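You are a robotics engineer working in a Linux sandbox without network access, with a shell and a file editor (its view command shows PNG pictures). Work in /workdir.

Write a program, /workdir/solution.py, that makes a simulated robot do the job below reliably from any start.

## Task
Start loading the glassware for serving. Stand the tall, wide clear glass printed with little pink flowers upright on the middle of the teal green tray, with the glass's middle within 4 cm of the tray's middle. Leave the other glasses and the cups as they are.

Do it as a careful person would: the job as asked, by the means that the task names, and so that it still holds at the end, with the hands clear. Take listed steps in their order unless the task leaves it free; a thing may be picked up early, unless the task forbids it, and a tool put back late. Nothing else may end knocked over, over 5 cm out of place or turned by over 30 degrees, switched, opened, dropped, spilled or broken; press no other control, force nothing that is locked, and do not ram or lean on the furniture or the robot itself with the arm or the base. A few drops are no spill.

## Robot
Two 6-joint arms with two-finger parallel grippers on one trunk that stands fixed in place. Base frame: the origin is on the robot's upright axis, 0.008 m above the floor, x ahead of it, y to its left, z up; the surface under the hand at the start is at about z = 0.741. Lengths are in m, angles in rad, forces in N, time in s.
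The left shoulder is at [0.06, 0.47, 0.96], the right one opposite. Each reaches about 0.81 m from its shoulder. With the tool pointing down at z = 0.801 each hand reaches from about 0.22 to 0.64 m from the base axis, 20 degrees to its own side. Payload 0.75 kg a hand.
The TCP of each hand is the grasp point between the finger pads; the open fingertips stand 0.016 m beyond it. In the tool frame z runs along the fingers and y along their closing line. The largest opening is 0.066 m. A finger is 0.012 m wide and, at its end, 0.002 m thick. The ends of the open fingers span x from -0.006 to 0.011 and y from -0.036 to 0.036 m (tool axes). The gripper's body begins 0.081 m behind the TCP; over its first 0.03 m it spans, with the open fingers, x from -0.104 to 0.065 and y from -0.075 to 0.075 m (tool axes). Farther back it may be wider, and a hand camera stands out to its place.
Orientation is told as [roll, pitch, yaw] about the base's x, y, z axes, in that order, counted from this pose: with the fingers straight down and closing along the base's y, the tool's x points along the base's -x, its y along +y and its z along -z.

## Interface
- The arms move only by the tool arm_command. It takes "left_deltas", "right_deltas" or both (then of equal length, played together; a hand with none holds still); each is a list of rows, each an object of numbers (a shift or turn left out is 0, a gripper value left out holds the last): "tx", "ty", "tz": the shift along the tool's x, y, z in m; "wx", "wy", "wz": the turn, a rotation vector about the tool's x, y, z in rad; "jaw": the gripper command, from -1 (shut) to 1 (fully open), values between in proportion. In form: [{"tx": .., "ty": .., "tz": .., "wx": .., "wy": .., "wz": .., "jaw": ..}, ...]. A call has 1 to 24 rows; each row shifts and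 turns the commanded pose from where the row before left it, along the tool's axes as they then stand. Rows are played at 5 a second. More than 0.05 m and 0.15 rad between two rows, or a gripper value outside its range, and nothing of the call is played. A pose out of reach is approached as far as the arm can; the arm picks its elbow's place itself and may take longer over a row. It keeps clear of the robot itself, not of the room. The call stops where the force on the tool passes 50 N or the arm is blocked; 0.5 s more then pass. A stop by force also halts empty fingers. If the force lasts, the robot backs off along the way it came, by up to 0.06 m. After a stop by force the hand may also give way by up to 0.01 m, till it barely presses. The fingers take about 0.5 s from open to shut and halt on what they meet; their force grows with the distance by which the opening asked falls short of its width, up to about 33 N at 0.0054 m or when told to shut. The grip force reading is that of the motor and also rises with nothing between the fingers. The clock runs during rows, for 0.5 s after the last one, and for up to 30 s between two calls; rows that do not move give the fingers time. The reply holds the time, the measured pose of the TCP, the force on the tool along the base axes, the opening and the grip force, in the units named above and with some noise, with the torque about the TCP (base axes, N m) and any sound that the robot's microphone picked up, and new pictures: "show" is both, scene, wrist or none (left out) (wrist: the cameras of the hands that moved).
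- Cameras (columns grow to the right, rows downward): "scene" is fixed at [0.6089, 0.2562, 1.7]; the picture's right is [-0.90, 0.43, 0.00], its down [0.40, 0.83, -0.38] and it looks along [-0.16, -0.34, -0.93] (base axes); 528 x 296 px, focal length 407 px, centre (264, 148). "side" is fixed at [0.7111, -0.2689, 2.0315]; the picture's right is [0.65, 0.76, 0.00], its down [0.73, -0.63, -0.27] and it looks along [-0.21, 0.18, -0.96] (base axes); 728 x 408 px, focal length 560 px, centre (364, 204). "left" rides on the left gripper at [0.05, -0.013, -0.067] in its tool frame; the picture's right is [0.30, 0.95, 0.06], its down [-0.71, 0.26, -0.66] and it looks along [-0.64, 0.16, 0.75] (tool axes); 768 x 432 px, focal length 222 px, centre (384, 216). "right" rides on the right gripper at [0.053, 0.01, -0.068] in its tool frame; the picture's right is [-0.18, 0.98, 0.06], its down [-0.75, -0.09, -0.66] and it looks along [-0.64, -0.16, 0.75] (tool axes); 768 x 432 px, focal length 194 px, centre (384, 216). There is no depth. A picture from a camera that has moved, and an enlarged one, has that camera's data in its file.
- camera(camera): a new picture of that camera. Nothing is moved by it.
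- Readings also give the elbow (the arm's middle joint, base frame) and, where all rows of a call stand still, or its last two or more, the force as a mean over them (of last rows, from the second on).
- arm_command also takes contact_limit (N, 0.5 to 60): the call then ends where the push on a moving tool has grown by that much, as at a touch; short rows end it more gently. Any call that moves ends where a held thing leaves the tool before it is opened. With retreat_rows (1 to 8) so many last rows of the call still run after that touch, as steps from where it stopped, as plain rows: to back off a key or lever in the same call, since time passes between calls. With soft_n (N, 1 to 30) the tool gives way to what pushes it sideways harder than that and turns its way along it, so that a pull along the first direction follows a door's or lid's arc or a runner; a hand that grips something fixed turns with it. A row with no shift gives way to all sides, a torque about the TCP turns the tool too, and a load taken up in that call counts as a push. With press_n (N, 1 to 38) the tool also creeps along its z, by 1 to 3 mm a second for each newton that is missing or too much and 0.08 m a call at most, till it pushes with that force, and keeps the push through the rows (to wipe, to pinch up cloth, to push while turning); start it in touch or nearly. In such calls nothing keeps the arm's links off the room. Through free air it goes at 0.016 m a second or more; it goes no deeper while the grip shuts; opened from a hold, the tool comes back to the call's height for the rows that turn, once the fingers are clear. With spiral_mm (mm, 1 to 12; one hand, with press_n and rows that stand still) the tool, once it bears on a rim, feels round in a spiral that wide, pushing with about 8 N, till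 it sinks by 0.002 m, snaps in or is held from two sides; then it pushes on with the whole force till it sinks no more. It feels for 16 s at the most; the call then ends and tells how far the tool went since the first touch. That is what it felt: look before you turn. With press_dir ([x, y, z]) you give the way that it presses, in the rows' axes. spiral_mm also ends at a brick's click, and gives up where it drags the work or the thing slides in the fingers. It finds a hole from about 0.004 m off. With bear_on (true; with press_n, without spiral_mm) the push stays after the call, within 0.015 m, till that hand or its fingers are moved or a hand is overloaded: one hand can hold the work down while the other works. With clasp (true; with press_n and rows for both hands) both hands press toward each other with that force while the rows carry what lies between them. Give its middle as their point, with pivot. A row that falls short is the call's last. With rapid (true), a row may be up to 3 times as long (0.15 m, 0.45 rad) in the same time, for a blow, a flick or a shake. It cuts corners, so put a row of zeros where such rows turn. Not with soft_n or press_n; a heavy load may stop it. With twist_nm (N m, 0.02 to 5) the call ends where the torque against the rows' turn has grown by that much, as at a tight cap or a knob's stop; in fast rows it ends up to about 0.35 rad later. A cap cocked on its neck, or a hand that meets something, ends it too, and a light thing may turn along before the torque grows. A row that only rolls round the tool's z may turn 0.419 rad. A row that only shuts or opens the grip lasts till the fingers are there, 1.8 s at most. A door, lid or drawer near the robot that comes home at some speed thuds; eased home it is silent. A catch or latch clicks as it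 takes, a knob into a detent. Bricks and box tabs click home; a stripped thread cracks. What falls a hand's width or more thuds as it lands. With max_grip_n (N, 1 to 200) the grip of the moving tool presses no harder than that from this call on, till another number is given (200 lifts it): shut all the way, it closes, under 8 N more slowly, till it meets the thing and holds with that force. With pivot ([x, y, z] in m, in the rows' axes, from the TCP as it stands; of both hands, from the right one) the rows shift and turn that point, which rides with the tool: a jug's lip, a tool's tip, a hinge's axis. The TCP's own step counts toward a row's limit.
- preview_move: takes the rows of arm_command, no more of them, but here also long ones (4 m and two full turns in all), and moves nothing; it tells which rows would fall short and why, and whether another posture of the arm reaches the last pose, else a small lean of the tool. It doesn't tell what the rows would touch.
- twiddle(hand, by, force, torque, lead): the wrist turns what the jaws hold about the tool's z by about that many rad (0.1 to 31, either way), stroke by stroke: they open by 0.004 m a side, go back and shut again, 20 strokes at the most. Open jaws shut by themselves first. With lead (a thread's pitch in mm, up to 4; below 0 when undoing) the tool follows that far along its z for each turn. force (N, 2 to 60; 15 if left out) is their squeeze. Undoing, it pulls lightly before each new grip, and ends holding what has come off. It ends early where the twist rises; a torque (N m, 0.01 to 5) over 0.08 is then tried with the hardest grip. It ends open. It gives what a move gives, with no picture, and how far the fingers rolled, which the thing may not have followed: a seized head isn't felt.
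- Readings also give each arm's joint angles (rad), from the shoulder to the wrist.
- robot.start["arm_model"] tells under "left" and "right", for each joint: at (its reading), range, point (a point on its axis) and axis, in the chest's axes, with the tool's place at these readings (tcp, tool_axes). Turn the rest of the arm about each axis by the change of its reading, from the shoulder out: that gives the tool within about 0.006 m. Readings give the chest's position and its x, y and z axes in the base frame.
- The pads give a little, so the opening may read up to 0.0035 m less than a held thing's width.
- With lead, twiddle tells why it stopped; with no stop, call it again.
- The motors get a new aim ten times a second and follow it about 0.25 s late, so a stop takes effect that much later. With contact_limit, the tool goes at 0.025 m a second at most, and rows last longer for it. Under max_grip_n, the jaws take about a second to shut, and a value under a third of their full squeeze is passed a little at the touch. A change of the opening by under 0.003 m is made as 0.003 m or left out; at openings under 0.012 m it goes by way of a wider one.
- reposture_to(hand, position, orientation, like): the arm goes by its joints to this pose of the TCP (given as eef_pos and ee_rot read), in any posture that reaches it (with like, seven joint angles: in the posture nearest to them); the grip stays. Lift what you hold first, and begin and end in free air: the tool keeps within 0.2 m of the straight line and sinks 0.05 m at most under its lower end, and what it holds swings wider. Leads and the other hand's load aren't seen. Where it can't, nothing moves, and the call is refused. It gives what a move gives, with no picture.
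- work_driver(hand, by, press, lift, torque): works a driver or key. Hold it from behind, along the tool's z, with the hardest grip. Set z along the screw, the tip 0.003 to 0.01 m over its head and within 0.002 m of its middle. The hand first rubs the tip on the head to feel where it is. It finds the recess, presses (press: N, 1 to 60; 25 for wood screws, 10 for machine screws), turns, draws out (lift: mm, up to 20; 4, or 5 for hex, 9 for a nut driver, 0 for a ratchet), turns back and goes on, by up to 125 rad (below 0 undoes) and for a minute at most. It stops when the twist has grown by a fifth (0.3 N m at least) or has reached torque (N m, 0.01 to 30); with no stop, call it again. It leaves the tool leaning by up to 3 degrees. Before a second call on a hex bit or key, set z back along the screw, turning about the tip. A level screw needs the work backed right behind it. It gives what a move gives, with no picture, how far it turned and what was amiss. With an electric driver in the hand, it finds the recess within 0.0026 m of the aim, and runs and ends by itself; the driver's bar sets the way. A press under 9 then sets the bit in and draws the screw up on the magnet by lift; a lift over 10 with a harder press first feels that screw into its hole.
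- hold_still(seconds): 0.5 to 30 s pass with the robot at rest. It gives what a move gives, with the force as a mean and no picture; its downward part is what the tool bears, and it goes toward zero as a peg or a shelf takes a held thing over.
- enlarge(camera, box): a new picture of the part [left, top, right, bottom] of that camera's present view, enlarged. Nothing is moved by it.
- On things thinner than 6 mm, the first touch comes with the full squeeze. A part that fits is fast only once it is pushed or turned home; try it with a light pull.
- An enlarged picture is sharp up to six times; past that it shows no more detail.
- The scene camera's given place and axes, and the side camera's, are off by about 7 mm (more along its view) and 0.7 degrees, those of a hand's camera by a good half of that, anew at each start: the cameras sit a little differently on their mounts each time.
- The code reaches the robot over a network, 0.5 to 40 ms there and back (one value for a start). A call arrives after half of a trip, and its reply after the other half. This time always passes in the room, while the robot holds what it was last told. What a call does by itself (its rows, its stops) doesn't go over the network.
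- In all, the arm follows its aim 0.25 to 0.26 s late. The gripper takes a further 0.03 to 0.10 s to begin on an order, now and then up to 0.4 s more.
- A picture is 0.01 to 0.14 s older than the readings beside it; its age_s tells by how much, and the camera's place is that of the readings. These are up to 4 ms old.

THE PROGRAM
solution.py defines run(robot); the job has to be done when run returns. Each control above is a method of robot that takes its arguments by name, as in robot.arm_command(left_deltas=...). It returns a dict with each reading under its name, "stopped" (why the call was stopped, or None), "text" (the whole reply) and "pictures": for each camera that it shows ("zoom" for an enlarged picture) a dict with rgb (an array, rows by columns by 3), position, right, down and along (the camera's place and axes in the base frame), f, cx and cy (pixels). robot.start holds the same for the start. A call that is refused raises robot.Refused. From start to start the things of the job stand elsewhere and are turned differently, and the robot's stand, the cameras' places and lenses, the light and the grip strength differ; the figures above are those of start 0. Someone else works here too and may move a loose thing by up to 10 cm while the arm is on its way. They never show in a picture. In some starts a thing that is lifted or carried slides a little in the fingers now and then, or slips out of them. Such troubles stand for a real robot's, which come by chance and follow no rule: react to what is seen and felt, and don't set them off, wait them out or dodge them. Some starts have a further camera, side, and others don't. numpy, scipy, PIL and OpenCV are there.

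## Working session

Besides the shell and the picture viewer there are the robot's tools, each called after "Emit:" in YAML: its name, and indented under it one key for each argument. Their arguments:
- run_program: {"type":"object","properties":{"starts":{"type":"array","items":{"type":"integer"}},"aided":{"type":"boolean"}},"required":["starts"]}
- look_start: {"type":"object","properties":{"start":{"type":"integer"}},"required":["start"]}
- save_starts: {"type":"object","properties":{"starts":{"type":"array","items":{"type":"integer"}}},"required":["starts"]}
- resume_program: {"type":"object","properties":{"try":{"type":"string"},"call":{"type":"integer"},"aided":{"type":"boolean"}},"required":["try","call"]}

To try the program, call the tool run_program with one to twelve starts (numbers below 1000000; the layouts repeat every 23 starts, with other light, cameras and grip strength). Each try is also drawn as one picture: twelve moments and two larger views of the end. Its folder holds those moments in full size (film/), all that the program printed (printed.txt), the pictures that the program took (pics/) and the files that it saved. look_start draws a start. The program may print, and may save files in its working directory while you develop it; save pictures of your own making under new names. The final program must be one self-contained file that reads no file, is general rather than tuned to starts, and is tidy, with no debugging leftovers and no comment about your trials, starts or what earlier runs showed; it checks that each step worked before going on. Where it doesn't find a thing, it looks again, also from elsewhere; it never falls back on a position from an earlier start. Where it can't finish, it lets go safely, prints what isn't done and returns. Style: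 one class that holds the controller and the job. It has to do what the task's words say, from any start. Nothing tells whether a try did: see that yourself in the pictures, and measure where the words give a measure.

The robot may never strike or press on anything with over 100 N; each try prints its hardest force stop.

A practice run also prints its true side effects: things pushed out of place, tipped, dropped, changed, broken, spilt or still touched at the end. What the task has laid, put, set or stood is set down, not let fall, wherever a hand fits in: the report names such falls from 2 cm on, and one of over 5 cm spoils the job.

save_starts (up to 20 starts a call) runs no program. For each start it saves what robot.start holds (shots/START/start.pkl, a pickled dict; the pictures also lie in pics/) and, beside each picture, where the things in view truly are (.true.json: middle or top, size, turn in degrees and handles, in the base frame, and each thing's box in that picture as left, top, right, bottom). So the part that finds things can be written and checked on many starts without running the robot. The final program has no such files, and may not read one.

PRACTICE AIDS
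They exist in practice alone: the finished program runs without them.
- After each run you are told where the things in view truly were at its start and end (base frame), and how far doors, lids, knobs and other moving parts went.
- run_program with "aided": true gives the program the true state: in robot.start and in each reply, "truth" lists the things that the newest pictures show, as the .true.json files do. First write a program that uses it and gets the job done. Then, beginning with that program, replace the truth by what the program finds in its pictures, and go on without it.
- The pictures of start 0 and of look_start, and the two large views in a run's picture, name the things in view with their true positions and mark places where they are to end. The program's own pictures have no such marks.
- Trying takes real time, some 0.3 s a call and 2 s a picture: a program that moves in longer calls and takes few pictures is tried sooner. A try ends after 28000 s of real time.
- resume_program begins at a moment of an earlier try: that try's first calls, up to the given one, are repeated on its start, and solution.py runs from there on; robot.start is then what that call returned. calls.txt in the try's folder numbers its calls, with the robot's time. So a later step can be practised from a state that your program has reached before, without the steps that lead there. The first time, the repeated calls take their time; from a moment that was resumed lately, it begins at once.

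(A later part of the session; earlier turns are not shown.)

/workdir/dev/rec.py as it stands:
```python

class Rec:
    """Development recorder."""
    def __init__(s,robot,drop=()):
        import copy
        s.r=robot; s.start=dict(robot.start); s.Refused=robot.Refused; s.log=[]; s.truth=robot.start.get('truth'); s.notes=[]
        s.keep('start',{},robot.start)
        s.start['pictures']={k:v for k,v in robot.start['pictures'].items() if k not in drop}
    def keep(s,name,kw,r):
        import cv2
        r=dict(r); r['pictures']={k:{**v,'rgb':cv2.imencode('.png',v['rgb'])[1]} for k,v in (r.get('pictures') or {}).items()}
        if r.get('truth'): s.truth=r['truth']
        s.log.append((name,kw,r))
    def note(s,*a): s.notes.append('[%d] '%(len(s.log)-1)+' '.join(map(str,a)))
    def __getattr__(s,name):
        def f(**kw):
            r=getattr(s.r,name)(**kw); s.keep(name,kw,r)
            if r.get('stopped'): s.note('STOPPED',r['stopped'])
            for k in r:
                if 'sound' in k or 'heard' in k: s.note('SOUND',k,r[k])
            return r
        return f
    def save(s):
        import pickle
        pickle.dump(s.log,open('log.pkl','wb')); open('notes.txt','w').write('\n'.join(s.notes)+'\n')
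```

View /workdir/runs/008_start3/film.png

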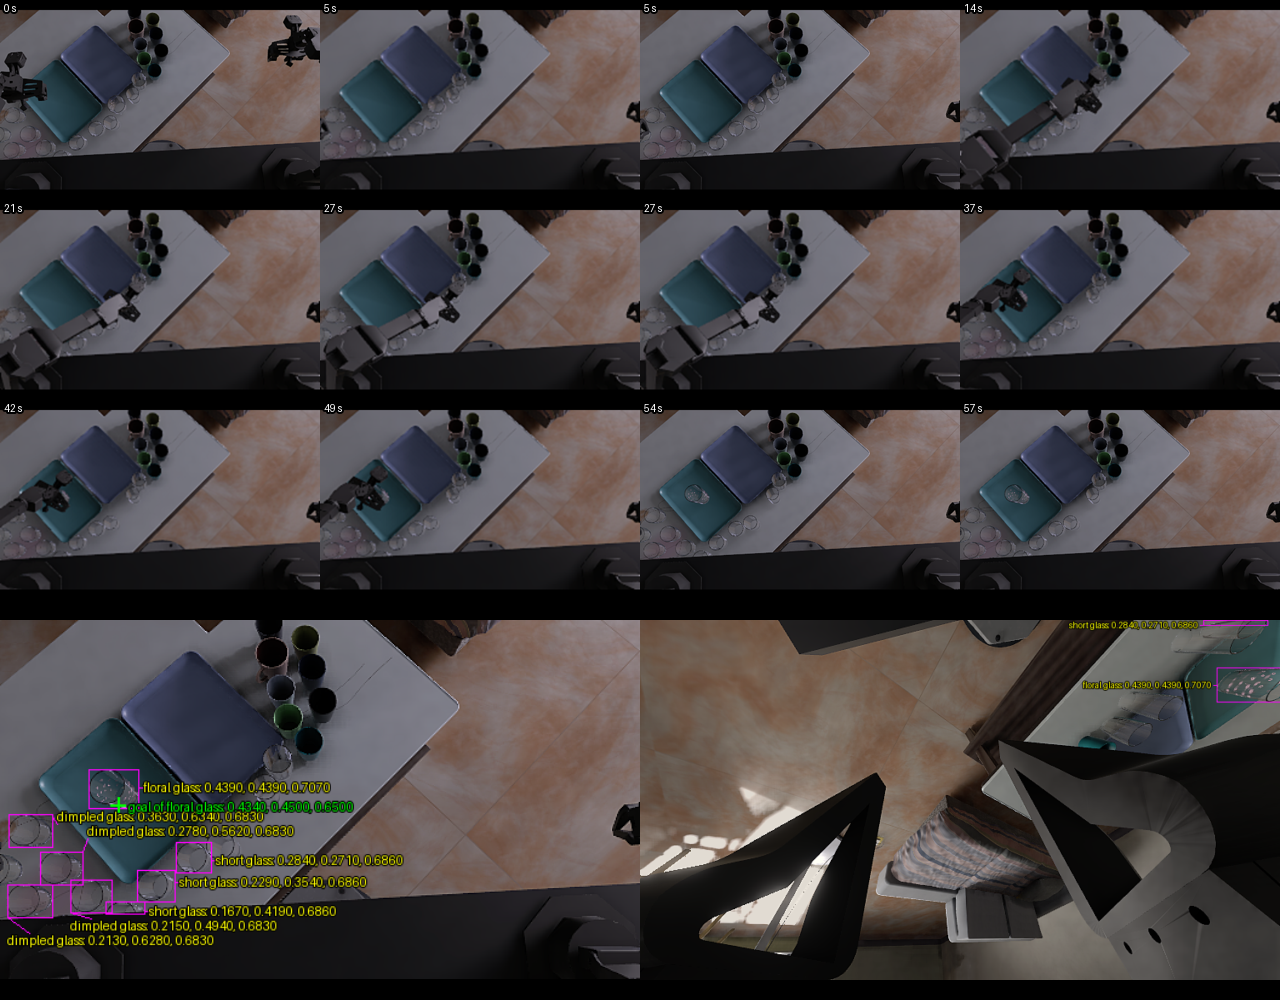

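```bash
cd /workdir && ls && cat build.sh && cat dev/vision.py
```

```text
band.py
build.sh
core.py
data.py
dev
dump.py
lg.py
mm.py
mont.py
notes.sh
pics
runs
shots
solution.py
start0
t.py
v
#!/bin/bash
# build.sh [dev|noside|final]
cd /workdir
cat dev/vision.py dev/control.py > core.py
cp core.py solution.py
[ "$1" = final ] && exit
[ "$1" = noside ] && echo "DROP=('side',)" >> solution.py || echo "DROP=()" >> solution.py
cat dev/rec.py dev/trace.py >> solution.py
from itertools import product
from types import SimpleNamespace as Record

import cv2
import numpy as np
from scipy import ndimage
from scipy.optimize import least_squares
from scipy.spatial.transform import Rotation

UP = np.array([0.0, 0.0, 1.0])

# Proportions of the things; their size and place are measured.
TRAY_WIDTH = 0.70      # of the tray's length
TRAY_CORNER = 0.075    # of the tray's length
TRAY_LIP = 0.057       # of the tray's length
TABLE_HEIGHT = 1.89    # of the tray's length: a first guess, which the hand's camera betters
GLASS_RADIUS = 0.111   # of the tray's length, give or take some percent
GLASS_HEIGHT = 3.11    # of the rim's radius
TAPER = 0.085          # slope of the glass's wall
FLOWERS = 6            # so many pink marks on a glass make it the printed one


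# ---------------------------------------------------------------- geometry

def norm(v):
    return np.linalg.norm(v, axis=-1)


def unit(v):
    return v / np.maximum(norm(v), 1e-12)[..., None]


def turn(vector):
    return Rotation.from_rotvec(vector).as_matrix()


def turn_of(matrix):
    return Rotation.from_matrix(matrix).as_rotvec()


def tilt_to(normal):
    """The shortest turn that takes the vertical to this direction."""
    axis = np.cross(UP, normal)
    return turn(unit(axis) * np.arctan2(norm(axis), normal[2]))


def compass(angle):
    angle = np.asarray(angle, float)
    return np.stack([np.cos(angle), np.sin(angle), 0 * angle], -1)


def circle(centre, radius, normal=UP, count=48):
    return centre + radius * compass(np.arange(count) * 2 * np.pi / count) @ tilt_to(normal).T


def share_of_turn(offsets):
    """How much of the way round the origin these points reach."""
    return len(np.unique(np.floor(np.arctan2(offsets[:, 1], offsets[:, 0]) * 30 / np.pi))) / 60


def turned(view, matrix):
    return {**view, **{axis: matrix @ view[axis] for axis in ("right", "down", "along")}}


def project(view, points):
    d = np.asarray(points) - view["position"]
    flat = np.stack([d @ view["right"], d @ view["down"]], -1)
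    return [view["cx"] - 0.5, view["cy"] - 0.5] + view["f"] * flat / np.maximum(d @ view["along"], 1e-3)[..., None]


def rays(view, pixels):
    flat = (np.asarray(pixels, float) + 0.5 - [view["cx"], view["cy"]]) / view["f"]
    return view["along"] + flat[..., :1] * view["right"] + flat[..., 1:] * view["down"]


def on_plane(view, pixels, point, normal=UP):
    """Where the pixels' rays meet a plane under the camera; very far off for those that miss it."""
    d = rays(view, pixels)
    return view["position"] + d * ((point - view["position"]) @ normal / np.minimum(d @ normal, -1e-3))[..., None]


def in_picture(view, points):
    pixels = project(view, points)
    return ((pixels >= 0) & (pixels < view["rgb"].shape[1::-1])).all(-1)


def pixel_size(view, point):
    return max((point - view["position"]) @ view["along"], 0.02) / view["f"]


# ---------------------------------------------------------------- pictures

def chroma(rgb, blur=1.0):
    """The logarithms of red over green and of blue over green."""
    level = np.log(cv2.GaussianBlur(rgb.astype(np.float32), (0, 0), blur) + 4)
    return level[..., ::2] - level[..., 1:2]


def colour_cast(rgb):
    """The chroma of the commonest pale surface, which is taken for grey."""
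    hues = chroma(rgb)
    hues = hues[(rgb[..., 1] > 50) & (np.abs(hues).max(2) < 0.3)]
    if len(hues) < 100:
        return np.zeros(2)
    cast = np.median(hues, 0)
    for _ in range(6):
        cast = np.average(hues, 0, np.exp(-(norm(hues - cast) / 0.07) ** 2) + 1e-9)
    return cast


def outside_tray(points, shape):
    """Signed distance of points from the outline of a tray (x, y, yaw, length)."""
    x, y, yaw, length = shape
    local = np.abs((points[:, :2] - [x, y]) @ turn(yaw * UP)[:2, :2])
    q = local - length * (np.array([0.5, TRAY_WIDTH / 2]) - TRAY_CORNER)
    return norm(np.maximum(q, 0)) + np.minimum(q.max(1), 0) - length * TRAY_CORNER


def fit_tray(view, patch):
    """Lays the tray's outline on a patch of the picture; parts of it may be hidden."""
    eye, level = view["position"], 0.74 * UP
    edge = np.vstack(cv2.findContours(patch.astype(np.uint8), cv2.RETR_EXTERNAL, cv2.CHAIN_APPROX_NONE)[0])[:, 0]
    edge = edge[((edge > 1) & (edge < np.array(patch.shape[::-1]) - 2)).all(1)]
    edge = edge[norm(on_plane(view, edge, level)[:, :2]) < 2.0]
    if len(edge) < 60:
        return None
    edge = edge[::len(edge) // 300 + 1]

    def laid(tilt):
        return on_plane(turned(view, turn([*tilt, 0])), edge, level)

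    def misses(x):
        return np.r_[outside_tray(laid(x[4:]), x[:4]), 0.003 * x[4:] / view["slack"]]

    def loss(z):
        rho = np.array([np.log1p(z), 1 / (1 + z), -1 / (1 + z) ** 2])
        rho[:, -2:] = z[-2:], (1, 1), (0, 0)
        return rho

    middle, sides, angle = cv2.minAreaRect(laid((0, 0))[:, :2].astype(np.float32))
    fits = [least_squares(misses, [*(middle + shift * compass(yaw)[:2]), yaw, width / TRAY_WIDTH, 0, 0],
                          loss=loss, f_scale=0.003, max_nfev=40)
            for yaw, width in ((np.radians(angle), sides[1]), (np.radians(angle + 90), sides[0]))
            for shift in (-0.06, 0.0, 0.06)]
    x, y, yaw, length, *tilt = min(fits, key=lambda fit: fit.cost).x
    miss = outside_tray(laid(tilt), (x, y, yaw, length))
    cover = share_of_turn((laid(tilt)[np.abs(miss) < 0.006, :2] - [x, y]) @ turn(yaw * UP)[:2, :2] / [1, TRAY_WIDTH])
    scale = eye[2] / (eye[2] - level[2] + (TABLE_HEIGHT + TRAY_LIP) * length)
    if cover < 0.42 or np.mean(miss > 0.015) > 0.15 or not 0.29 < scale * length < 0.47:
        return None
    return Record(centre=eye + scale * (np.array([x, y, level[2]]) - eye), yaw=yaw, length=scale * length,
                  cover=cover, tilt=turn([*tilt, 0]))


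def find_tray(view):
    """The teal tray in a picture: the middle of its lip, its yaw and its length."""
    hues = chroma(view["rgb"]) - view["cast"]
    red, blue = hues[..., 0], hues[..., 1]
    greenish = (blue > -0.12) & (blue < -0.75 * red) & (view["rgb"][..., 1] > 18)
    found = []
    for least in (0.09, 0.14, 0.22):
        mask = cv2.morphologyEx((greenish & (red < -least)).astype(np.uint8), cv2.MORPH_OPEN, np.ones((3, 3)))
        mask = cv2.morphologyEx(mask, cv2.MORPH_CLOSE, np.ones((5, 5)))
        mask = cv2.morphologyEx(mask, cv2.MORPH_OPEN, np.ones((7, 7)))
        _, labels, stats, _ = cv2.connectedComponentsWithStats(mask)
        patches = [label for label in 1 + np.argsort(-stats[1:, cv2.CC_STAT_AREA])[:4]
                   if stats[label, cv2.CC_STAT_AREA] > 300 and np.median(red[labels == label]) < -0.19]
        found += [fit_tray(view, np.isin(labels, patches[:count + 1])) for count in range(len(patches))]
    found = list(filter(None, found))
    if not found:
        return None
    # Glare on the lip shrinks a patch, so of the fits that agree the longer ones count for more.
    plainest = max(found, key=lambda tray: tray.cover)
    alike = [tray for tray in found if tray.length < 1.07 * plainest.length
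             and norm(tray.centre - plainest.centre) < 0.07]
    return max(alike, key=lambda tray: tray.cover + 8 * tray.length)


def dark_lines(rgb, widths):
    """Points on thin dark lines, and the direction across the line at each."""
    grey = np.log(rgb.astype(np.float32).mean(2) + 20)
    points, across = [], []
    for sigma in widths:
        gx, gy, gxx, gxy, gyy = (ndimage.gaussian_filter(grey - grey.mean(), sigma, order=order, truncate=5)
                                 for order in ((0, 1), (1, 0), (0, 2), (1, 1), (2, 0)))
        bend = (gxx + gyy) / 2 + np.hypot((gxx - gyy) / 2, gxy)
        angle = np.arctan2(2 * gxy, gxx - gyy) / 2
        nx, ny = np.cos(angle), np.sin(angle)
        offset = -(gx * nx + gy * ny) / np.maximum(bend, 1e-9)
        strong = bend > max(0.02 / sigma ** 2, 3.5 * np.median(np.abs(bend)))
        rows, cols = np.nonzero(strong & (np.abs(offset) < 0.6))
        normal = np.stack([nx[rows, cols], ny[rows, cols]], 1)
        points.append(np.stack([cols, rows], 1) + offset[rows, cols, None] * normal)
        across.append(normal)
    return np.vstack(points), np.vstack(across)


def ring_miss(view, pixels, centre, radius, normal):
    """How many pixels each point lies outside a ring's image, and the outward direction there."""
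    here, right, below = (norm(on_plane(view, pixels + step, centre, normal) - centre)
                          for step in ((0, 0), (0.1, 0), (0, 0.1)))
    slope = np.stack([right - here, below - here], 1) / 0.1
    return (here - radius) / np.maximum(norm(slope), 1e-9), unit(slope), here


def fit_ring(view, lines, centre, radius, normal):
    """Settles a nearly level ring on the dark lines, keeping its middle at the same height."""
    outline = project(view, circle(centre, 1.4 * radius, normal))
    near = ((lines[0] > outline.min(0)) & (lines[0] < outline.max(0))).all(1)
    pixels, across = lines[0][near], lines[1][near]
    tight, slack = max(0.7, 0.0007 / pixel_size(view, centre)), view["slack"]

    def ring(x):
        return centre + [x[0], x[1], 0], x[2], unit(UP + [x[3], x[4], 0])

    def on_ring(x, within):
        miss, outward, distance = ring_miss(view, pixels, *ring(x))
        return pixels[(np.abs(miss) < within) & (np.abs((outward * across).sum(1)) > 0.93)
                      & (np.abs(distance - x[2]) < 0.25 * x[2])]

    def misses(x, points):
        return np.r_[np.arcsinh(2 * ring_miss(view, points, *ring(x))[0] / tight), x[3:] / slack]

    x = np.array([0, 0, radius, *normal[:2] / normal[2]])
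    for within in (4 * tight, 2.5 * tight, 1.5 * tight):
        chosen = on_ring(x, within)
        if len(chosen) < 15:
            return None
        x = least_squares(misses, x, x_scale=[0.002, 0.002, 0.002, slack, slack], max_nfev=6,
                          args=(chosen[::len(chosen) // 150 + 1],)).x
    middle, radius, normal = ring(x)
    return Record(centre=middle, radius=radius, normal=normal,
                  cover=share_of_turn(on_plane(view, on_ring(x, tight), middle, normal) - middle))


def ring_votes(view, lines, spot, span, radii, normal, count):
    """The likeliest circles (votes, middle, radius, normal) in the plane through a spot, within `span` of it."""
    pixels, across = lines
    axes = tilt_to(normal)[:, :2]
    points = (on_plane(view, pixels, spot, normal) - spot) @ axes
    along = (on_plane(view, pixels + across[:, ::-1] * [-0.1, 0.1], spot, normal) - spot) @ axes - points
    inward = unit(along)[:, ::-1] * [-1, 1]
    cell = max(0.002, 0.8 * pixel_size(view, spot))
    size = 2 * int(span / cell) + 1
    sizes = np.arange(radii[0], radii[1] + cell / 2, cell)
    votes = np.zeros((len(sizes), size, size), np.float32)
    for layer, radius in zip(votes, sizes):
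        for sign in (-1, 1):
            index = np.rint((points + sign * radius * inward) / cell) + size // 2
            ok = ((index >= 0) & (index < size)).all(1)
            np.add.at(layer, tuple(index[ok].astype(int).T), np.minimum(10 * norm(along[ok]), 0.005) / radius)
    votes = ndimage.gaussian_filter(votes, (0.5, 1, 1))
    peaks = np.argwhere((votes == ndimage.maximum_filter(votes, 5)) & (votes > 0))
    peaks = peaks[np.argsort(-votes[tuple(peaks.T)])[:count]]
    return [(votes[tuple(p)], spot + axes @ ((p[1:] - size // 2) * cell), sizes[p[0]], normal) for p in peaks]


def find_rings(view, spot, span, radii, count=60):
    """The rims of glasses near a spot, each as if it were at the spot's height; the plainest first."""
    width = 0.001 / pixel_size(view, spot)
    lines = dark_lines(view["rgb"], {max(0.8, 0.6 * width), max(0.8, 1.3 * width)})
    ahead = unit((spot - view["position"]) * [1, 1, 0])
    tilts = np.arange(-2, 2.1, 0.5) * view["slack"] if view["slack"] > 0.02 else [0]
    guesses = [guess for tilt in tilts
               for guess in ring_votes(view, lines, spot, span, radii, unit(UP + tilt * ahead), count)]
    guesses.sort(key=lambda guess: -guess[0])
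    fits = [fit_ring(view, lines, *guess[1:]) for guess in guesses[:count]]
    rings = []
    for ring in sorted(filter(None, fits), key=lambda ring: -ring.cover):
        if (ring.cover > 0.35 and radii[0] < ring.radius < radii[1]
                and all(norm(ring.centre - other.centre) + 3 * max(0, ring.radius - other.radius) > 0.6 * other.radius
                        for other in rings)):
            rings.append(ring)
    return rings


def glass_outline(ring):
    """Points round the rim and round the foot of a glass of the wanted shape with this rim."""
    height = GLASS_HEIGHT * ring.radius
    return np.vstack([circle(ring.centre, ring.radius, ring.normal),
                      circle(ring.centre - height * ring.normal, ring.radius - TAPER * height, ring.normal)])


def pink_spots(view, point):
    """The pixels of the small pink marks, of about a flower's size at this point."""
    millimetre = 0.001 / pixel_size(view, point)
    hues = chroma(view["rgb"], max(0.9, 0.45 * millimetre)) - view["cast"]
    coarse = np.clip(hues * 150 + 128, 0, 255).astype(np.uint8)
    around = np.dstack([cv2.medianBlur(coarse[..., k].copy(), 2 * int(min(7 * millimetre, 40)) + 3) for k in (0, 1)])
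    more = hues - (around.astype(np.float32) - 127.5) / 150
    least = max(0.06, 6 * np.median(np.abs(more[..., 0])))
    pink = ((more[..., 0] > least) & (hues[..., 0] > 0.03) & (hues[..., 1] > -0.01)
            & (more[..., 1] > -0.1 * more[..., 0]) & (more[..., 1] < 0.8 * more[..., 0])
            & (cv2.blur(view["rgb"][..., 0], (3, 3)) > 45))
    _, _, stats, middles = cv2.connectedComponentsWithStats(pink.astype(np.uint8))
    small = (stats[:, cv2.CC_STAT_AREA] > max(2, 0.7 * millimetre ** 2)) & (stats[:, 2:4].max(1) < 16 * millimetre)
    spots = []
    for middle in middles[small]:
        if all(norm(middle - other) > 8 * millimetre for other in spots):
            spots.append(middle)
    return spots


def flowered(view, rings):
    """Of these rims, the one whose glass bears the pink flowers, if any."""
    if not rings:
        return None
    spots = pink_spots(view, rings[0].centre - 0.06 * UP)
    for ring in rings:
        hull = cv2.convexHull(project(view, glass_outline(ring)).astype(np.float32))
        ring.flowers = sum(cv2.pointPolygonTest(hull, tuple(map(float, spot)), False) > 0 for spot in spots)
    enough = max(FLOWERS, 0.6 * max(ring.flowers for ring in rings), 0.5 * len(spots))
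    return max((ring for ring in rings if ring.flowers >= enough and ring.cover > 0.5),
               key=lambda ring: ring.cover * ring.radius ** 2, default=None)
```

```bash
cd /workdir && cat dev/control.py
```

```text
def rescaled(view, ring, factor):
    """The ring that gives the same image from `factor` times as far."""
    return Record(**{**vars(ring), "radius": ring.radius * factor,
                     "centre": view["position"] + factor * (ring.centre - view["position"])})


def standing(view, ring, floor):
    """The ring moved along its line of sight till its glass stands at this height."""
    above = view["position"][2]
    return rescaled(view, ring, (above - floor) / (above - ring.centre[2] + GLASS_HEIGHT * ring.radius))


# ---------------------------------------------------------------- the hand

HANDS = ("left", "right")
TOOL_DOWN = np.diag([-1.0, 1.0, -1.0])
PINCH = np.array([0.0025, 0.0, -0.007])    # where the rim crosses the pads, in the tool's axes
JAW_WIDE = 0.1                             # the jaw command for going over the wall
FIXED_SLACK, HAND_SLACK = 0.002, 0.06      # how far a level ring may seem tilted to each kind of camera


def tool_axes(heading, lean=0.0, roll=0.0):
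    """The tool with its fingers leaning from straight down toward the heading, rolled to its left."""
    return Rotation.from_euler("yxz", [-lean, roll, heading]).as_matrix() @ TOOL_DOWN


def pinch_pose(centre, radius, side, heading, lean):
    """The tool's pose with one finger in and one outside a glass, which is to its left (1) or right (-1)."""
    axes = tool_axes(heading, lean, side * TAPER)
    return centre - side * radius * compass(heading + np.pi / 2) - axes @ PINCH, axes


def hand_spheres(eye):
    """The gripper as spheres (x, y, z, radius) in the tool's axes."""
    spheres = [(*(eye + [0.005, 0, -0.007]), 0.013), (-0.08, 0, -0.11, 0.035)]
    spheres += [(0, y, -0.09, 0.032) for y in (-0.05, 0, 0.05)]
    for side in (-1, 1):
        spheres += [(0.002, side * 0.019, 0.011, 0.006), (0.002, side * 0.021, -0.01, 0.012),
                    (0.002, side * 0.024, -0.03, 0.017), (0.02, side * 0.028, -0.052, 0.014),
                    (-0.014, side * 0.028, -0.052, 0.014)]
    return np.array(spheres)


def clearance(spheres, cylinders):
    """The least gap between spheres and upright cylinders (x, y, top, radius)."""
    aside = norm(spheres[:, None, :2] - cylinders[:, :2]) - cylinders[:, 3]
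    above = spheres[:, None, 2] - cylinders[:, 2]
    gaps = np.hypot(np.maximum(aside, 0), np.maximum(above, 0)) + np.minimum(np.maximum(aside, above), 0)
    return np.min(gaps - spheres[:, 3:], initial=1.0)


def eased(count):
    """Shares of a move, for about `count` rows at full speed, that begin and end gently."""
    t = np.linspace(0, 1, max(1, int(np.ceil(1.5 * count))) + 1)[1:]
    return t * t * (3 - 2 * t)


class GlassServer:
    """Stands the flowered glass on the middle of the teal tray. A step that fails raises RuntimeError."""

    def __init__(self, robot):
        self.robot = robot
        self.readings = robot.start
        self.model = robot.start["arm_model"]
        self.chest = np.array(robot.start["chest position"])
        self.fixed = {name: view for name, view in robot.start["pictures"].items() if name not in HANDS}
        self.shoulder = {hand: self.chest + self.model[hand]["point"][1] for hand in HANDS}
        points = np.array(self.model["left"]["point"])
        self.upper_arm, self.forearm = norm(points[3] - points[1]), norm(points[5] - points[3])
        self.hand_length = norm(self.model["left"]["tcp"] - points[5])
        self.eye = {hand: self.in_tool(hand, robot.start["pictures"][hand]["position"]) for hand in HANDS}
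        self.lead = {hand: np.zeros(7) for hand in HANDS}

    # ------------------------------------------------------------ the arms

    def pose(self, hand):
        axes = Rotation.from_euler("xyz", self.readings[hand + "_ee_rot"]).as_matrix() @ TOOL_DOWN
        return np.array(self.readings[hand + "_eef_pos"]), axes

    def in_tool(self, hand, point):
        place, axes = self.pose(hand)
        return (point - place) @ axes

    def forward(self, hand, joints):
        """The tool's place and axes at these joint angles, and their Jacobian."""
        model = self.model[hand]
        rotation, shift, axes, points = np.eye(3), self.chest, [], []
        for axis, point, angle in zip(np.array(model["axis"]), np.array(model["point"]), joints - model["at"]):
            axes.append(rotation @ axis)
            points.append(rotation @ point + shift)
            rotation = rotation @ turn(axis * angle)
            shift = points[-1] - rotation @ point
        place = rotation @ model["tcp"] + shift
        tool = Rotation.from_matrix(rotation @ np.array(model["tool_axes"]).T).as_matrix()
        return place, tool, np.hstack([np.cross(axes, place - np.array(points)), axes]).T

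    def inverse(self, hand, pose, joints):
        """The joint angles near the given ones that reach a pose."""
        joints = np.array(joints, float)
        least, most = np.array(self.model[hand]["range"]).T
        least[3] = 0.3
        for _ in range(20):
            place, axes, jacobian = self.forward(hand, joints)
            miss = np.r_[pose[0] - place, turn_of(pose[1] @ axes.T)]
            if norm(miss) < 1e-5:
                break
            step = np.linalg.solve(jacobian.T @ jacobian + 1e-5 * np.eye(7), jacobian.T @ miss)
            joints = np.clip(joints + step / max(1, norm(step) / 0.2), least, most)
        return joints

    def joints(self, hand):
        return self.inverse(hand, self.pose(hand), self.readings[hand + "_joint angles"])

    def bearing(self, hand, point):
        x, y, _ = point - self.shoulder[hand]
        return np.arctan2(y, x)

    def wrist(self, pose):
        return pose[0] - self.hand_length * pose[1][:, 2]

    def elbow(self, hand, wrist):
        reach = norm(wrist - self.shoulder[hand])
        cosine = (self.upper_arm ** 2 + reach ** 2 - self.forearm ** 2) / (2 * self.upper_arm * reach)
        rise = np.arcsin((wrist - self.shoulder[hand])[2] / reach) + np.arccos(np.clip(cosine, -1, 1))
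        return self.shoulder[hand] + self.upper_arm * (np.cos(rise) * compass(self.bearing(hand, wrist))
                                                       + np.sin(rise) * UP)

    def spare_reach(self, hand, pose):
        """How much farther out than this pose the arm could go; below zero where it falls short."""
        x, y, height = self.wrist(pose) - self.shoulder[hand]
        lowest = self.upper_arm * np.array([np.cos(0.21), np.sin(0.21)])
        if height > 0.042:
            limit = np.sqrt(max((self.upper_arm + self.forearm - 0.006) ** 2 - height ** 2, 0))
        else:
            limit = lowest[0] + np.sqrt(max(self.forearm ** 2 - (height - lowest[1]) ** 2, 0))
        return min(limit - np.hypot(x, y), np.hypot(x, y) - 0.17)

    def dead_band(self, hand, place):
        """How far each joint's aim has to lead it before friction lets it move."""
        return np.array([0.002, 0.005 + 0.026 * norm((place - self.shoulder[hand])[:2]), 0, 0.007, 0.003, 0.005, 0.003])

    def rows(self, hand, poses):
        """The rows that take the hand through these poses, the joints' angles then and their aims' lead."""
        joints, lead = self.joints(hand), self.lead[hand]
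        place, axes, _ = self.forward(hand, joints + lead)
        rows = []
        for pose in poses:
            before, joints = joints, self.inverse(hand, pose, joints)
            band = self.dead_band(hand, pose[0])
            lead = np.clip(np.clip(lead, -band, band) + 8 * (joints - before), -band, band)
            aim, aim_axes, _ = self.forward(hand, joints + lead)
            shift, twist = aim - place, turn_of(axes.T @ aim_axes)
            parts = int(max(norm(shift) / 0.048, norm(twist) / 0.145)) + 1
            for _ in range(parts):
                values = np.r_[shift @ axes, twist] / parts
                rows.append(dict(zip(("tx", "ty", "tz", "wx", "wy", "wz"), values.tolist())))
                axes = axes @ turn(twist / parts)
            place = aim
        return rows, joints, lead

    def follow(self, hand, poses, jaw=None, pressing=False):
        """Moves the hand through these poses."""
        rows, joints, lead = self.rows(hand, poses)
        if jaw is not None:
            rows[0]["jaw"] = jaw
        for first in range(0, len(rows), 24):
            self.readings = self.robot.arm_command(**{hand + "_deltas": rows[first:first + 24]})
            if self.readings["stopped"]:
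                self.lead[hand] = np.zeros(7)
                raise RuntimeError(f"the {hand} arm was stopped: {self.readings['stopped']}")
        band = np.inf if pressing else self.dead_band(hand, poses[-1][0])
        self.lead[hand] = np.clip(joints + lead - self.joints(hand), -band, band)

    def line(self, hand, place, axes=None, step=0.015, **options):
        """Moves the hand straight to a pose."""
        start, start_axes = self.pose(hand)
        twist = np.zeros(3) if axes is None else turn_of(axes @ start_axes.T)
        self.follow(hand, [(start + t * (place - start), turn(t * twist) @ start_axes)
                           for t in eased(max(norm(place - start), norm(twist) / 5) / step)], **options)

    def swing(self, hand, place, axes, **options):
        """Moves the hand to a pose in an arc about its shoulder, rising early and sinking late."""
        ends = []
        for pose in (self.pose(hand), (place, axes)):
            wrist = self.wrist(pose)
            bearing = self.bearing(hand, wrist)
            ends += [np.array([bearing, norm((wrist - self.shoulder[hand])[:2]), wrist[2]]),
                     turn(-bearing * UP) @ pose[1]]
        change, twist = ends[2] - ends[0], turn_of(ends[3] @ ends[1].T)
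        poses = []
        for t in eased(max((0.6 * abs(change[0]) + norm(change[1:]) + 0.2 * norm(twist)) / 0.055,
                           (abs(change[0]) + norm(twist)) / 0.16)):
            bearing, out, height = ends[0] + t * change
            now = turn(bearing * UP) @ turn(t * twist) @ ends[1]
            wrist = self.shoulder[hand] * [1, 1, 0] + out * compass(bearing) + height * UP
            poses.append((wrist + self.hand_length * now[:, 2], now))
        self.follow(hand, poses, **options)

    def set_jaw(self, hand, *jaws):
        self.readings = self.robot.arm_command(**{hand + "_deltas": [{"jaw": jaw} for jaw in jaws]})

    def park(self, hand):
        """Draws the arm up and back to where it hides least from the fixed cameras."""
        across, down = (grid.ravel() for grid in np.meshgrid(np.linspace(-0.8, 0.8, 13), np.linspace(-0.9, 0.9, 9)))
        weights = np.exp(-3 * across ** 2 - down ** 2)

        def parked(bearing):
            return self.shoulder[hand] + 0.2 * compass(bearing) + 0.12 * UP, tool_axes(bearing)

        def cost(bearing):
            place, axes = parked(bearing)
            wrist = self.wrist((place, axes))
            elbow = self.elbow(hand, wrist)
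            arm = np.vstack([np.linspace(self.shoulder[hand], elbow, 5), np.linspace(elbow, wrist, 5),
                             np.linspace(wrist, place, 4), place + axes @ [-0.07, 0, -0.1]])
            total = 0.05 * abs(bearing - self.bearing(hand, self.pose(hand)[0]))
            for view in self.fixed.values():
                sight = unit(rays(view, (np.stack([across, down], 1) + 1) * [view["cx"], view["cy"]]))
                offsets = arm - view["position"]
                gaps = (offsets ** 2).sum(1) - np.maximum(sight @ offsets.T, 0) ** 2
                total += 3 * np.average(gaps.min(1) < 0.07 ** 2, weights=weights)
                total += 10 * max(0, 0.2 - norm(offsets).min())
            return total

        outward = np.sign(self.shoulder[hand][1])
        pose = parked(min(outward * np.radians(np.arange(-60, 91, 15)), key=cost))
        if norm(pose[0] - self.pose(hand)[0]) > 0.03:
            self.swing(hand, *pose)

    # ------------------------------------------------------------ looking

    def look(self, camera):
        view = self.robot.camera(camera=camera)["pictures"][camera]
        return {**view, "name": camera, "cast": colour_cast(view["rgb"]),
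                "slack": HAND_SLACK if camera in HANDS else FIXED_SLACK}

    def close_up(self, view, points):
        """An enlarged picture of the part of a view that holds these points."""
        size = np.array(view["rgb"].shape[1::-1])
        pixels = np.clip(project(view, points), 0, size)
        half = size / 2 * np.clip(1.3 * (np.ptp(pixels, axis=0) / size).max(), 1 / 6, 0.9)
        middle = np.clip((pixels.min(0) + pixels.max(0)) / 2, half, size - half)
        left, top, right, bottom = box = np.r_[middle - half, middle + half].round().astype(int).tolist()
        zoom = self.robot.enlarge(camera=view["name"], box=box)["pictures"]["zoom"]
        part = view["rgb"][top:bottom, left:right]
        change = chroma(cv2.resize(zoom["rgb"], part.shape[1::-1], interpolation=cv2.INTER_AREA)) - chroma(part)
        bright = part[..., 1] >= np.median(part[..., 1])
        return {**view, **{key: zoom[key] for key in ("rgb", "f", "cx", "cy")},
                "cast": view["cast"] + np.median(change[bright], 0)}

    def find_glass(self, view, spot, span, radius, spread, tries):
        """Looks closely at the wide rims near a spot; gives the flowered one, or None, and all the rims."""
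        radii = ((0.75 - spread) * radius, (1.05 + spread) * radius)
        rings = find_rings(view, spot, span, radii)
        wide = [ring for ring in rings if ring.radius > (1 - spread) * radius]
        wide.sort(key=lambda ring: 0.4 * abs(ring.radius / radius - 1.02) / spread - 0.6 * ring.cover)
        for ring in wide[:tries]:
            zoom = self.close_up(view, glass_outline(ring))
            glass = flowered(zoom, find_rings(zoom, ring.centre, 0.11, radii, 25))
            if glass and abs(glass.radius / radius - 1) < spread:
                return glass, [other for other in rings if norm(other.centre - glass.centre) > glass.radius]
        return None, rings

    def sight(self, view, tray):
        """What one view shows of the glasses round the tray, in that camera's own measure."""
        radius, table = GLASS_RADIUS * tray.length, tray.centre[2] - TRAY_LIP * tray.length
        spot = np.array([*tray.centre[:2], table + GLASS_HEIGHT * radius])
        glass, rings = self.find_glass(view, spot, 0.55, radius, 0.2 if view["name"] in HANDS else 0.13, 6)
        return Record(view=view, tray=tray, rings=rings, glass=glass and standing(view, glass, table))

    def lookouts(self, spots):
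        """Views by the hands' cameras of these spots, one after the other."""
        for spot in spots:
            hand = min(HANDS, key=lambda name: norm(spot - self.shoulder[name]))
            bearing = self.bearing(hand, spot)
            out = np.clip(norm((spot - self.shoulder[hand])[:2]) + 0.02, 0.25, 0.46)
            place = self.shoulder[hand] * [1, 1, 0] + out * compass(bearing) + min(spot[2] + 0.3, 1.05) * UP
            away = norm((spot - self.shoulder[hand])[:2]) - out + 0.05
            lean = np.clip(np.arctan2(away, place[2] + 0.02 - spot[2]) - 0.2, -0.15, 0.8)
            self.swing(hand, place + 0.17 * np.sin(lean) * compass(bearing), tool_axes(bearing, 0.75 * lean), jaw=1)
            yield self.look(hand)
            self.park(hand)

    def find_trays(self):
        """The fixed cameras' views, the steepest first, each with the tray as it shows it, or None."""
        views = sorted((self.look(name) for name in self.fixed), key=lambda view: view["along"][2])
        return [(view, find_tray(view)) for view in views]

    def survey(self):
        """With the arms drawn back, finds the glass, its neighbours and the way from it to the tray's middle."""
        for hand in HANDS:
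            self.park(hand)
        seen = self.find_trays()
        trays = [tray for _, tray in seen if tray]
        if not trays:
            raise RuntimeError("the teal tray isn't to be seen")
        tray = max(trays, key=lambda tray: tray.cover)
        sights = [self.sight(view, own or tray) for view, own in seen]
        sights = [sight for sight in sights if sight.glass]
        if not sights:
            table = tray.centre - TRAY_LIP * tray.length * UP
            toward = np.arctan2(-table[1], -table[0])
            spots = [table + 0.3 * compass(toward + angle) for angle in (0.5, -0.3, 1.2, -1.1)] + [table]
            for view in self.lookouts(spots):
                sight = self.sight(view, tray)
                if sight.glass:
                    sights = [sight]
                    break
            else:
                raise RuntimeError("no upright flowered glass is to be seen")
        sights.sort(key=lambda sight: unit(sight.glass.centre - sight.view["position"])[2])
        sights = [sight for sight in sights if norm(sight.glass.centre - sights[0].glass.centre) < 0.055]
        weights = [sight.tray.cover ** 4 * unit(sight.glass.centre - sight.view["position"])[2] ** 2
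                   for sight in sights]
        return Record(sights=sights, tray=tray,
                      centre=np.average([sight.glass.centre for sight in sights], 0, weights),
                      radius=np.average([sight.glass.radius for sight in sights], 0, weights),
                      way=np.average([sight.tray.centre - sight.glass.centre for sight in sights], 0, weights)
                      * [1, 1, 0])

    @staticmethod
    def neighbours(scene):
        """The other glasses as cylinders (x, y, top, radius), counted from the middle of the wanted one's rim.

        Where two views agree on a rim, that tells its height; else it is taken to be both tall and short.
        """
        tops = np.linspace(0.45, -1.2, 12) * scene.radius

        def readings(sight, ring):
            above = sight.view["position"][2]
            rings = [rescaled(sight.view, ring, (above - sight.glass.centre[2] - top) / (above - ring.centre[2]))
                     for top in tops]
            return np.array([[*(ring.centre - sight.glass.centre), ring.radius] for ring in rings])

        elsewhere = [readings(sight, ring) for sight in scene.sights[1:] for ring in sight.rings if ring.cover > 0.5]
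        cylinders = []
        for ring in scene.sights[0].rings:
            mine = readings(scene.sights[0], ring)
            misfit = np.min([norm((mine - other) * [1, 1, 1, 3]) for other in elsewhere] + [np.ones(len(tops))], 0)
            if misfit.min() < 0.012:
                cylinders += list(mine[misfit < misfit.min() + 0.002])
            elif ring.cover > 0.6:
                cylinders += list(mine[[1, 5, 10]])
        cylinders = np.reshape(cylinders, (-1, 4))
        return cylinders[norm(cylinders[:, :2]) > cylinders[:, 3] + scene.radius - 0.004]

    # ------------------------------------------------------------ planning

    def plan_pinch(self, scene):
        """Picks the hand, the side of the wall, the lean and the headings at both ends of the carry."""
        others = self.neighbours(scene) + [*scene.centre, 0]
        goal = scene.centre + scene.way
        plans = []
        for hand, side, lean in product(HANDS, (1, -1), np.radians(np.arange(0, 41, 5))):
            spheres = hand_spheres(self.eye[hand])

            def pose(centre, heading, rise=0.0):
                return pinch_pose(centre + rise * UP, scene.radius, side, heading, lean)

            def spare(centre, heading):
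                return min(self.spare_reach(hand, pose(centre, heading, rise)) for rise in (-0.005, 0.03))

            last = self.bearing(hand, goal) + np.radians(np.arange(-90, 91, 10))
            spares = np.array([spare(goal, heading) for heading in last])
            for twist in np.radians(np.arange(-90, 91, 10)):
                heading = self.bearing(hand, scene.centre) + twist
                room = spare(scene.centre, heading)
                if room < 0.005:
                    continue
                place, axes = pose(scene.centre, heading)
                gap = clearance(np.c_[place + spheres[:, :3] @ axes.T, spheres[:, 3]], others)
                ends = 0.2 * np.abs(last - heading) + 8 * np.maximum(0, 0.02 - spares) + 60 * np.maximum(0, -0.008 - spares)
                cost = (ends.min() + 100 * max(0, 0.012 - gap) + 15 * max(0, 0.03 - gap) + 12 * max(0, 0.03 - room)
                        + 2.5 * lean ** 2 + 0.25 * abs(twist))
                plans.append(Record(cost=cost, hand=hand, side=side, lean=lean, heading=heading,
                                    last_heading=last[ends.argmin()], gap=gap, room=room, spare=spares[ends.argmin()]))
        if not plans:
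            raise RuntimeError("the flowered glass is out of reach")
        return min(plans, key=lambda plan: plan.cost)

    def plan_route(self, scene, way):
        """A smooth level route for the glass, as shifts from its place, and the height to carry it at."""
        others = self.neighbours(scene)
        wanted = np.minimum(norm(others[:, :2]) - others[:, 3] - scene.radius, 0.02)
        t = np.linspace(0, 1, 60)[:, None]
        routes = []
        for bend in [way / 2] + [far * compass(angle) for far in (0.08, 0.16, 0.25)
                                 for angle in np.radians(np.arange(0, 360, 15))]:
            route = 2 * t * (1 - t) * bend + t * t * way
            gaps = (norm(route[:, None, :2] - others[:, :2]) - others[:, 3] - scene.radius).min(0)
            cost = 20 * np.max(wanted - gaps, initial=0) + norm(np.diff(route, axis=0)).sum()
            routes.append((cost, route, others[gaps < np.minimum(wanted - 0.003, 0.008)]))
        _, route, in_the_way = min(routes, key=lambda entry: entry[0])
        over = np.max(in_the_way[:, 2] + GLASS_HEIGHT * scene.radius + 0.025, initial=0)
        return route, max(over, TRAY_LIP * scene.tray.length + 0.014)

    # ------------------------------------------------------------ the job

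    def rim_in_hand(self, hand, expected):
        """The rim as the hand's camera shows it now, near where it is expected; both in the tool's axes."""
        place, axes = self.pose(hand)
        level = tilt_to(axes @ expected.normal).T
        view = turned(self.look(hand), level)
        view["position"] = place + level @ (view["position"] - place)
        axes = level @ axes
        spot = place + axes @ expected.centre
        rings = find_rings(view, spot, 0.035, (0.7 * expected.radius, 1.35 * expected.radius), 20)
        rings += filter(None, [fit_ring(view, dark_lines(view["rgb"], (1.2, 2.5, 4)), spot, expected.radius, UP)])
        rings = [rescaled(view, ring, expected.radius / ring.radius) for ring in rings]
        ring = max((ring for ring in rings if norm(ring.centre - spot) < 0.025 and ring.cover > 0.35),
                   key=lambda ring: ring.cover - 8 * norm(ring.centre - spot), default=None)
        return ring and Record(centre=(ring.centre - place) @ axes, normal=ring.normal @ axes, radius=ring.radius,
                               cover=ring.cover)

    def approach(self, scene, plan):
        """Brings the hand over the glass, and gives its rim as the hand's camera finds it, in the tool's axes."""
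        place, axes = pinch_pose(scene.centre, scene.radius, plan.side, plan.heading, plan.lean)
        self.swing(plan.hand, place + axes @ [-0.01, 0, -0.12], axes, jaw=JAW_WIDE)
        view = self.look(plan.hand)
        glass, _ = self.find_glass(view, scene.centre, 0.08, scene.radius, 0.3, 3)
        if not glass:
            raise RuntimeError("the hand's camera doesn't find the flowered glass where it stood")
        # Each view tells the rim's distance in radii, so the radius is what makes them meet.
        seen = [(view["position"], glass)] + [(sight.view["position"], sight.glass) for sight in scene.sights]
        eyes = np.array([eye for eye, _ in seen])
        sightlines = np.array([(ring.centre - eye) @ tilt_to(ring.normal) / ring.radius for eye, ring in seen])
        spread = sightlines - sightlines.mean(0)
        met = -(spread * (eyes - eyes.mean(0))).sum() / max((spread ** 2).sum(), 1e-9)
        radius = np.average([met, scene.radius], weights=[(spread ** 2).sum() / 0.01 ** 2, 1 / 0.001 ** 2])
        if norm(eyes[0] + radius * sightlines[0] - scene.centre) > 0.05:
            raise RuntimeError("the flowered glass has been moved")
        glass = rescaled(view, glass, radius / glass.radius)
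        return Record(centre=self.in_tool(plan.hand, glass.centre), normal=glass.normal @ self.pose(plan.hand)[1],
                      radius=radius)

    def straddle(self, plan, rim):
        """Guides the open fingers over the wall by the hand's camera; gives the rim as last seen."""
        hand = plan.hand
        for back in (0.065, 0.032, 0.0, 0.0, 0.0):
            place, axes = self.pose(hand)
            error = tilt_to(axes @ rim.normal)
            centre = place + error.T @ axes @ rim.centre
            aim, aim_axes = pinch_pose(centre, rim.radius, plan.side, plan.heading, plan.lean)
            if norm((aim - place) @ aim_axes * [1, 1.5, 0.7]) < 0.0035:
                break
            self.line(hand, aim - back * aim_axes[:, 2], error @ aim_axes, step=0.008 + 0.15 * back)
            place, axes = self.pose(hand)
            axes = error.T @ axes
            expected = Record(centre=(centre - place) @ axes, normal=UP @ axes, radius=rim.radius)
            rim = self.rim_in_hand(hand, expected)
            if not rim or norm(rim.centre - expected.centre) > 0.018:
                raise RuntimeError("the glass's rim isn't where it was")
        return rim

    def pinch(self, hand, rim):
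        """Shuts the fingers on the wall; gives the rim as it then lies in the hand."""
        self.set_jaw(hand, -0.3, -0.6, -0.8, -1)
        held = self.rim_in_hand(hand, rim)
        if not held or self.readings[hand + "_opening"] < 0.0008:
            raise RuntimeError("the fingers haven't got the glass's wall")
        return held

    def carry(self, scene, plan, rim, held):
        """Lifts the glass just clear and carries it toward the tray's middle; gives the height of the table."""
        hand = plan.hand
        place, axes = self.pose(hand)
        error = tilt_to(axes @ rim.normal)
        height = GLASS_HEIGHT * rim.radius
        stood = place + error.T @ axes @ rim.centre
        upright = tilt_to(error.T @ axes @ held.normal).T @ error.T @ axes
        upright = turn(0.5 * turn_of(upright @ axes.T @ error)) @ error.T @ axes

        def holding(centre, share):
            true_axes = turn(share * (plan.last_heading - plan.heading) * UP) @ upright
            middle = held.centre - 0.75 * height * held.normal
            return centre - 0.75 * height * UP - true_axes @ middle, error @ true_axes

        goal = stood + scene.way
        route, lift = self.plan_route(scene, scene.way)
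        self.line(hand, *holding(stood + lift * UP, 0), step=0.01)
        if not self.rim_in_hand(hand, held):
            raise RuntimeError("the glass hasn't come along")
        lengths = np.r_[0, np.cumsum(norm(np.diff(route, axis=0)))]
        poses = []
        for t in eased(max(lengths[-1] / 0.025, abs(plan.last_heading - plan.heading) / 0.1)):
            centre = stood + lift * UP + [np.interp(t * lengths[-1], lengths, route[:, k]) for k in range(3)]
            place, axes = holding(centre, t)
            short = min(0, self.spare_reach(hand, (place, axes)))
            poses.append((place + short * compass(self.bearing(hand, self.wrist((place, axes)))), axes))
        self.follow(hand, poses)
        return stood[2] - height

    def set_down(self, hand, held, floor):
        """Lowers the glass till the arm no longer follows, then takes the push off it."""
        held = self.rim_in_hand(hand, held) or held
        place, axes = self.pose(hand)
        ring = Record(centre=place + axes @ held.centre, normal=axes @ held.normal, radius=held.radius)
        gap = glass_outline(ring)[:, 2].min() - floor
        aim = place - max(gap - 0.012, 0) * UP
        self.line(hand, aim, step=0.008)
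        aim[2] = self.pose(hand)[0][2]
        heights = []
        for _ in range(16):
            aim = aim - 0.004 * UP
            self.follow(hand, [(aim, axes)], pressing=True)
            heights.append(self.pose(hand)[0][2])
            if len(heights) > 2 and heights[-1] - aim[2] > 0.011 and heights[-3] - heights[-1] < 0.004:
                break
        else:
            raise RuntimeError("nothing bears the glass")
        self.follow(hand, [(self.pose(hand)[0] + 0.0005 * UP, self.pose(hand)[1])])

    def let_go(self, hand):
        """Opens the fingers gently and draws them up out of the glass."""
        self.set_jaw(hand, -0.8, -0.7, -0.55, -0.4, -0.2, -0.2)
        place, axes = self.pose(hand)
        self.line(hand, place + 0.05 * unit(UP - axes[:, 2]), step=0.01)
        place, axes = self.pose(hand)
        self.line(hand, place - 0.06 * axes[:, 2], step=0.025)

    def move_glass(self, scene):
        plan = self.plan_pinch(scene)
        rim = self.approach(scene, plan)
        try:
            rim = self.straddle(plan, rim)
            held = self.pinch(plan.hand, rim)
            floor = self.carry(scene, plan, rim, held)
            self.set_down(plan.hand, held, floor)
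        finally:
            self.let_go(plan.hand)

    def serve(self):
        for _ in range(3):
            try:
                scene = self.survey()
                if norm(scene.way) < 0.025:
                    print(f"The flowered glass stands {100 * norm(scene.way):.1f} cm from the teal tray's middle.")
                    return
                self.move_glass(scene)
            except (RuntimeError, self.robot.Refused) as trouble:
                print(f"Setback: {trouble}.")
        print("Not done: the flowered glass isn't seen standing on the middle of the teal tray.")


def run(robot):
    GlassServer(robot).serve()
```

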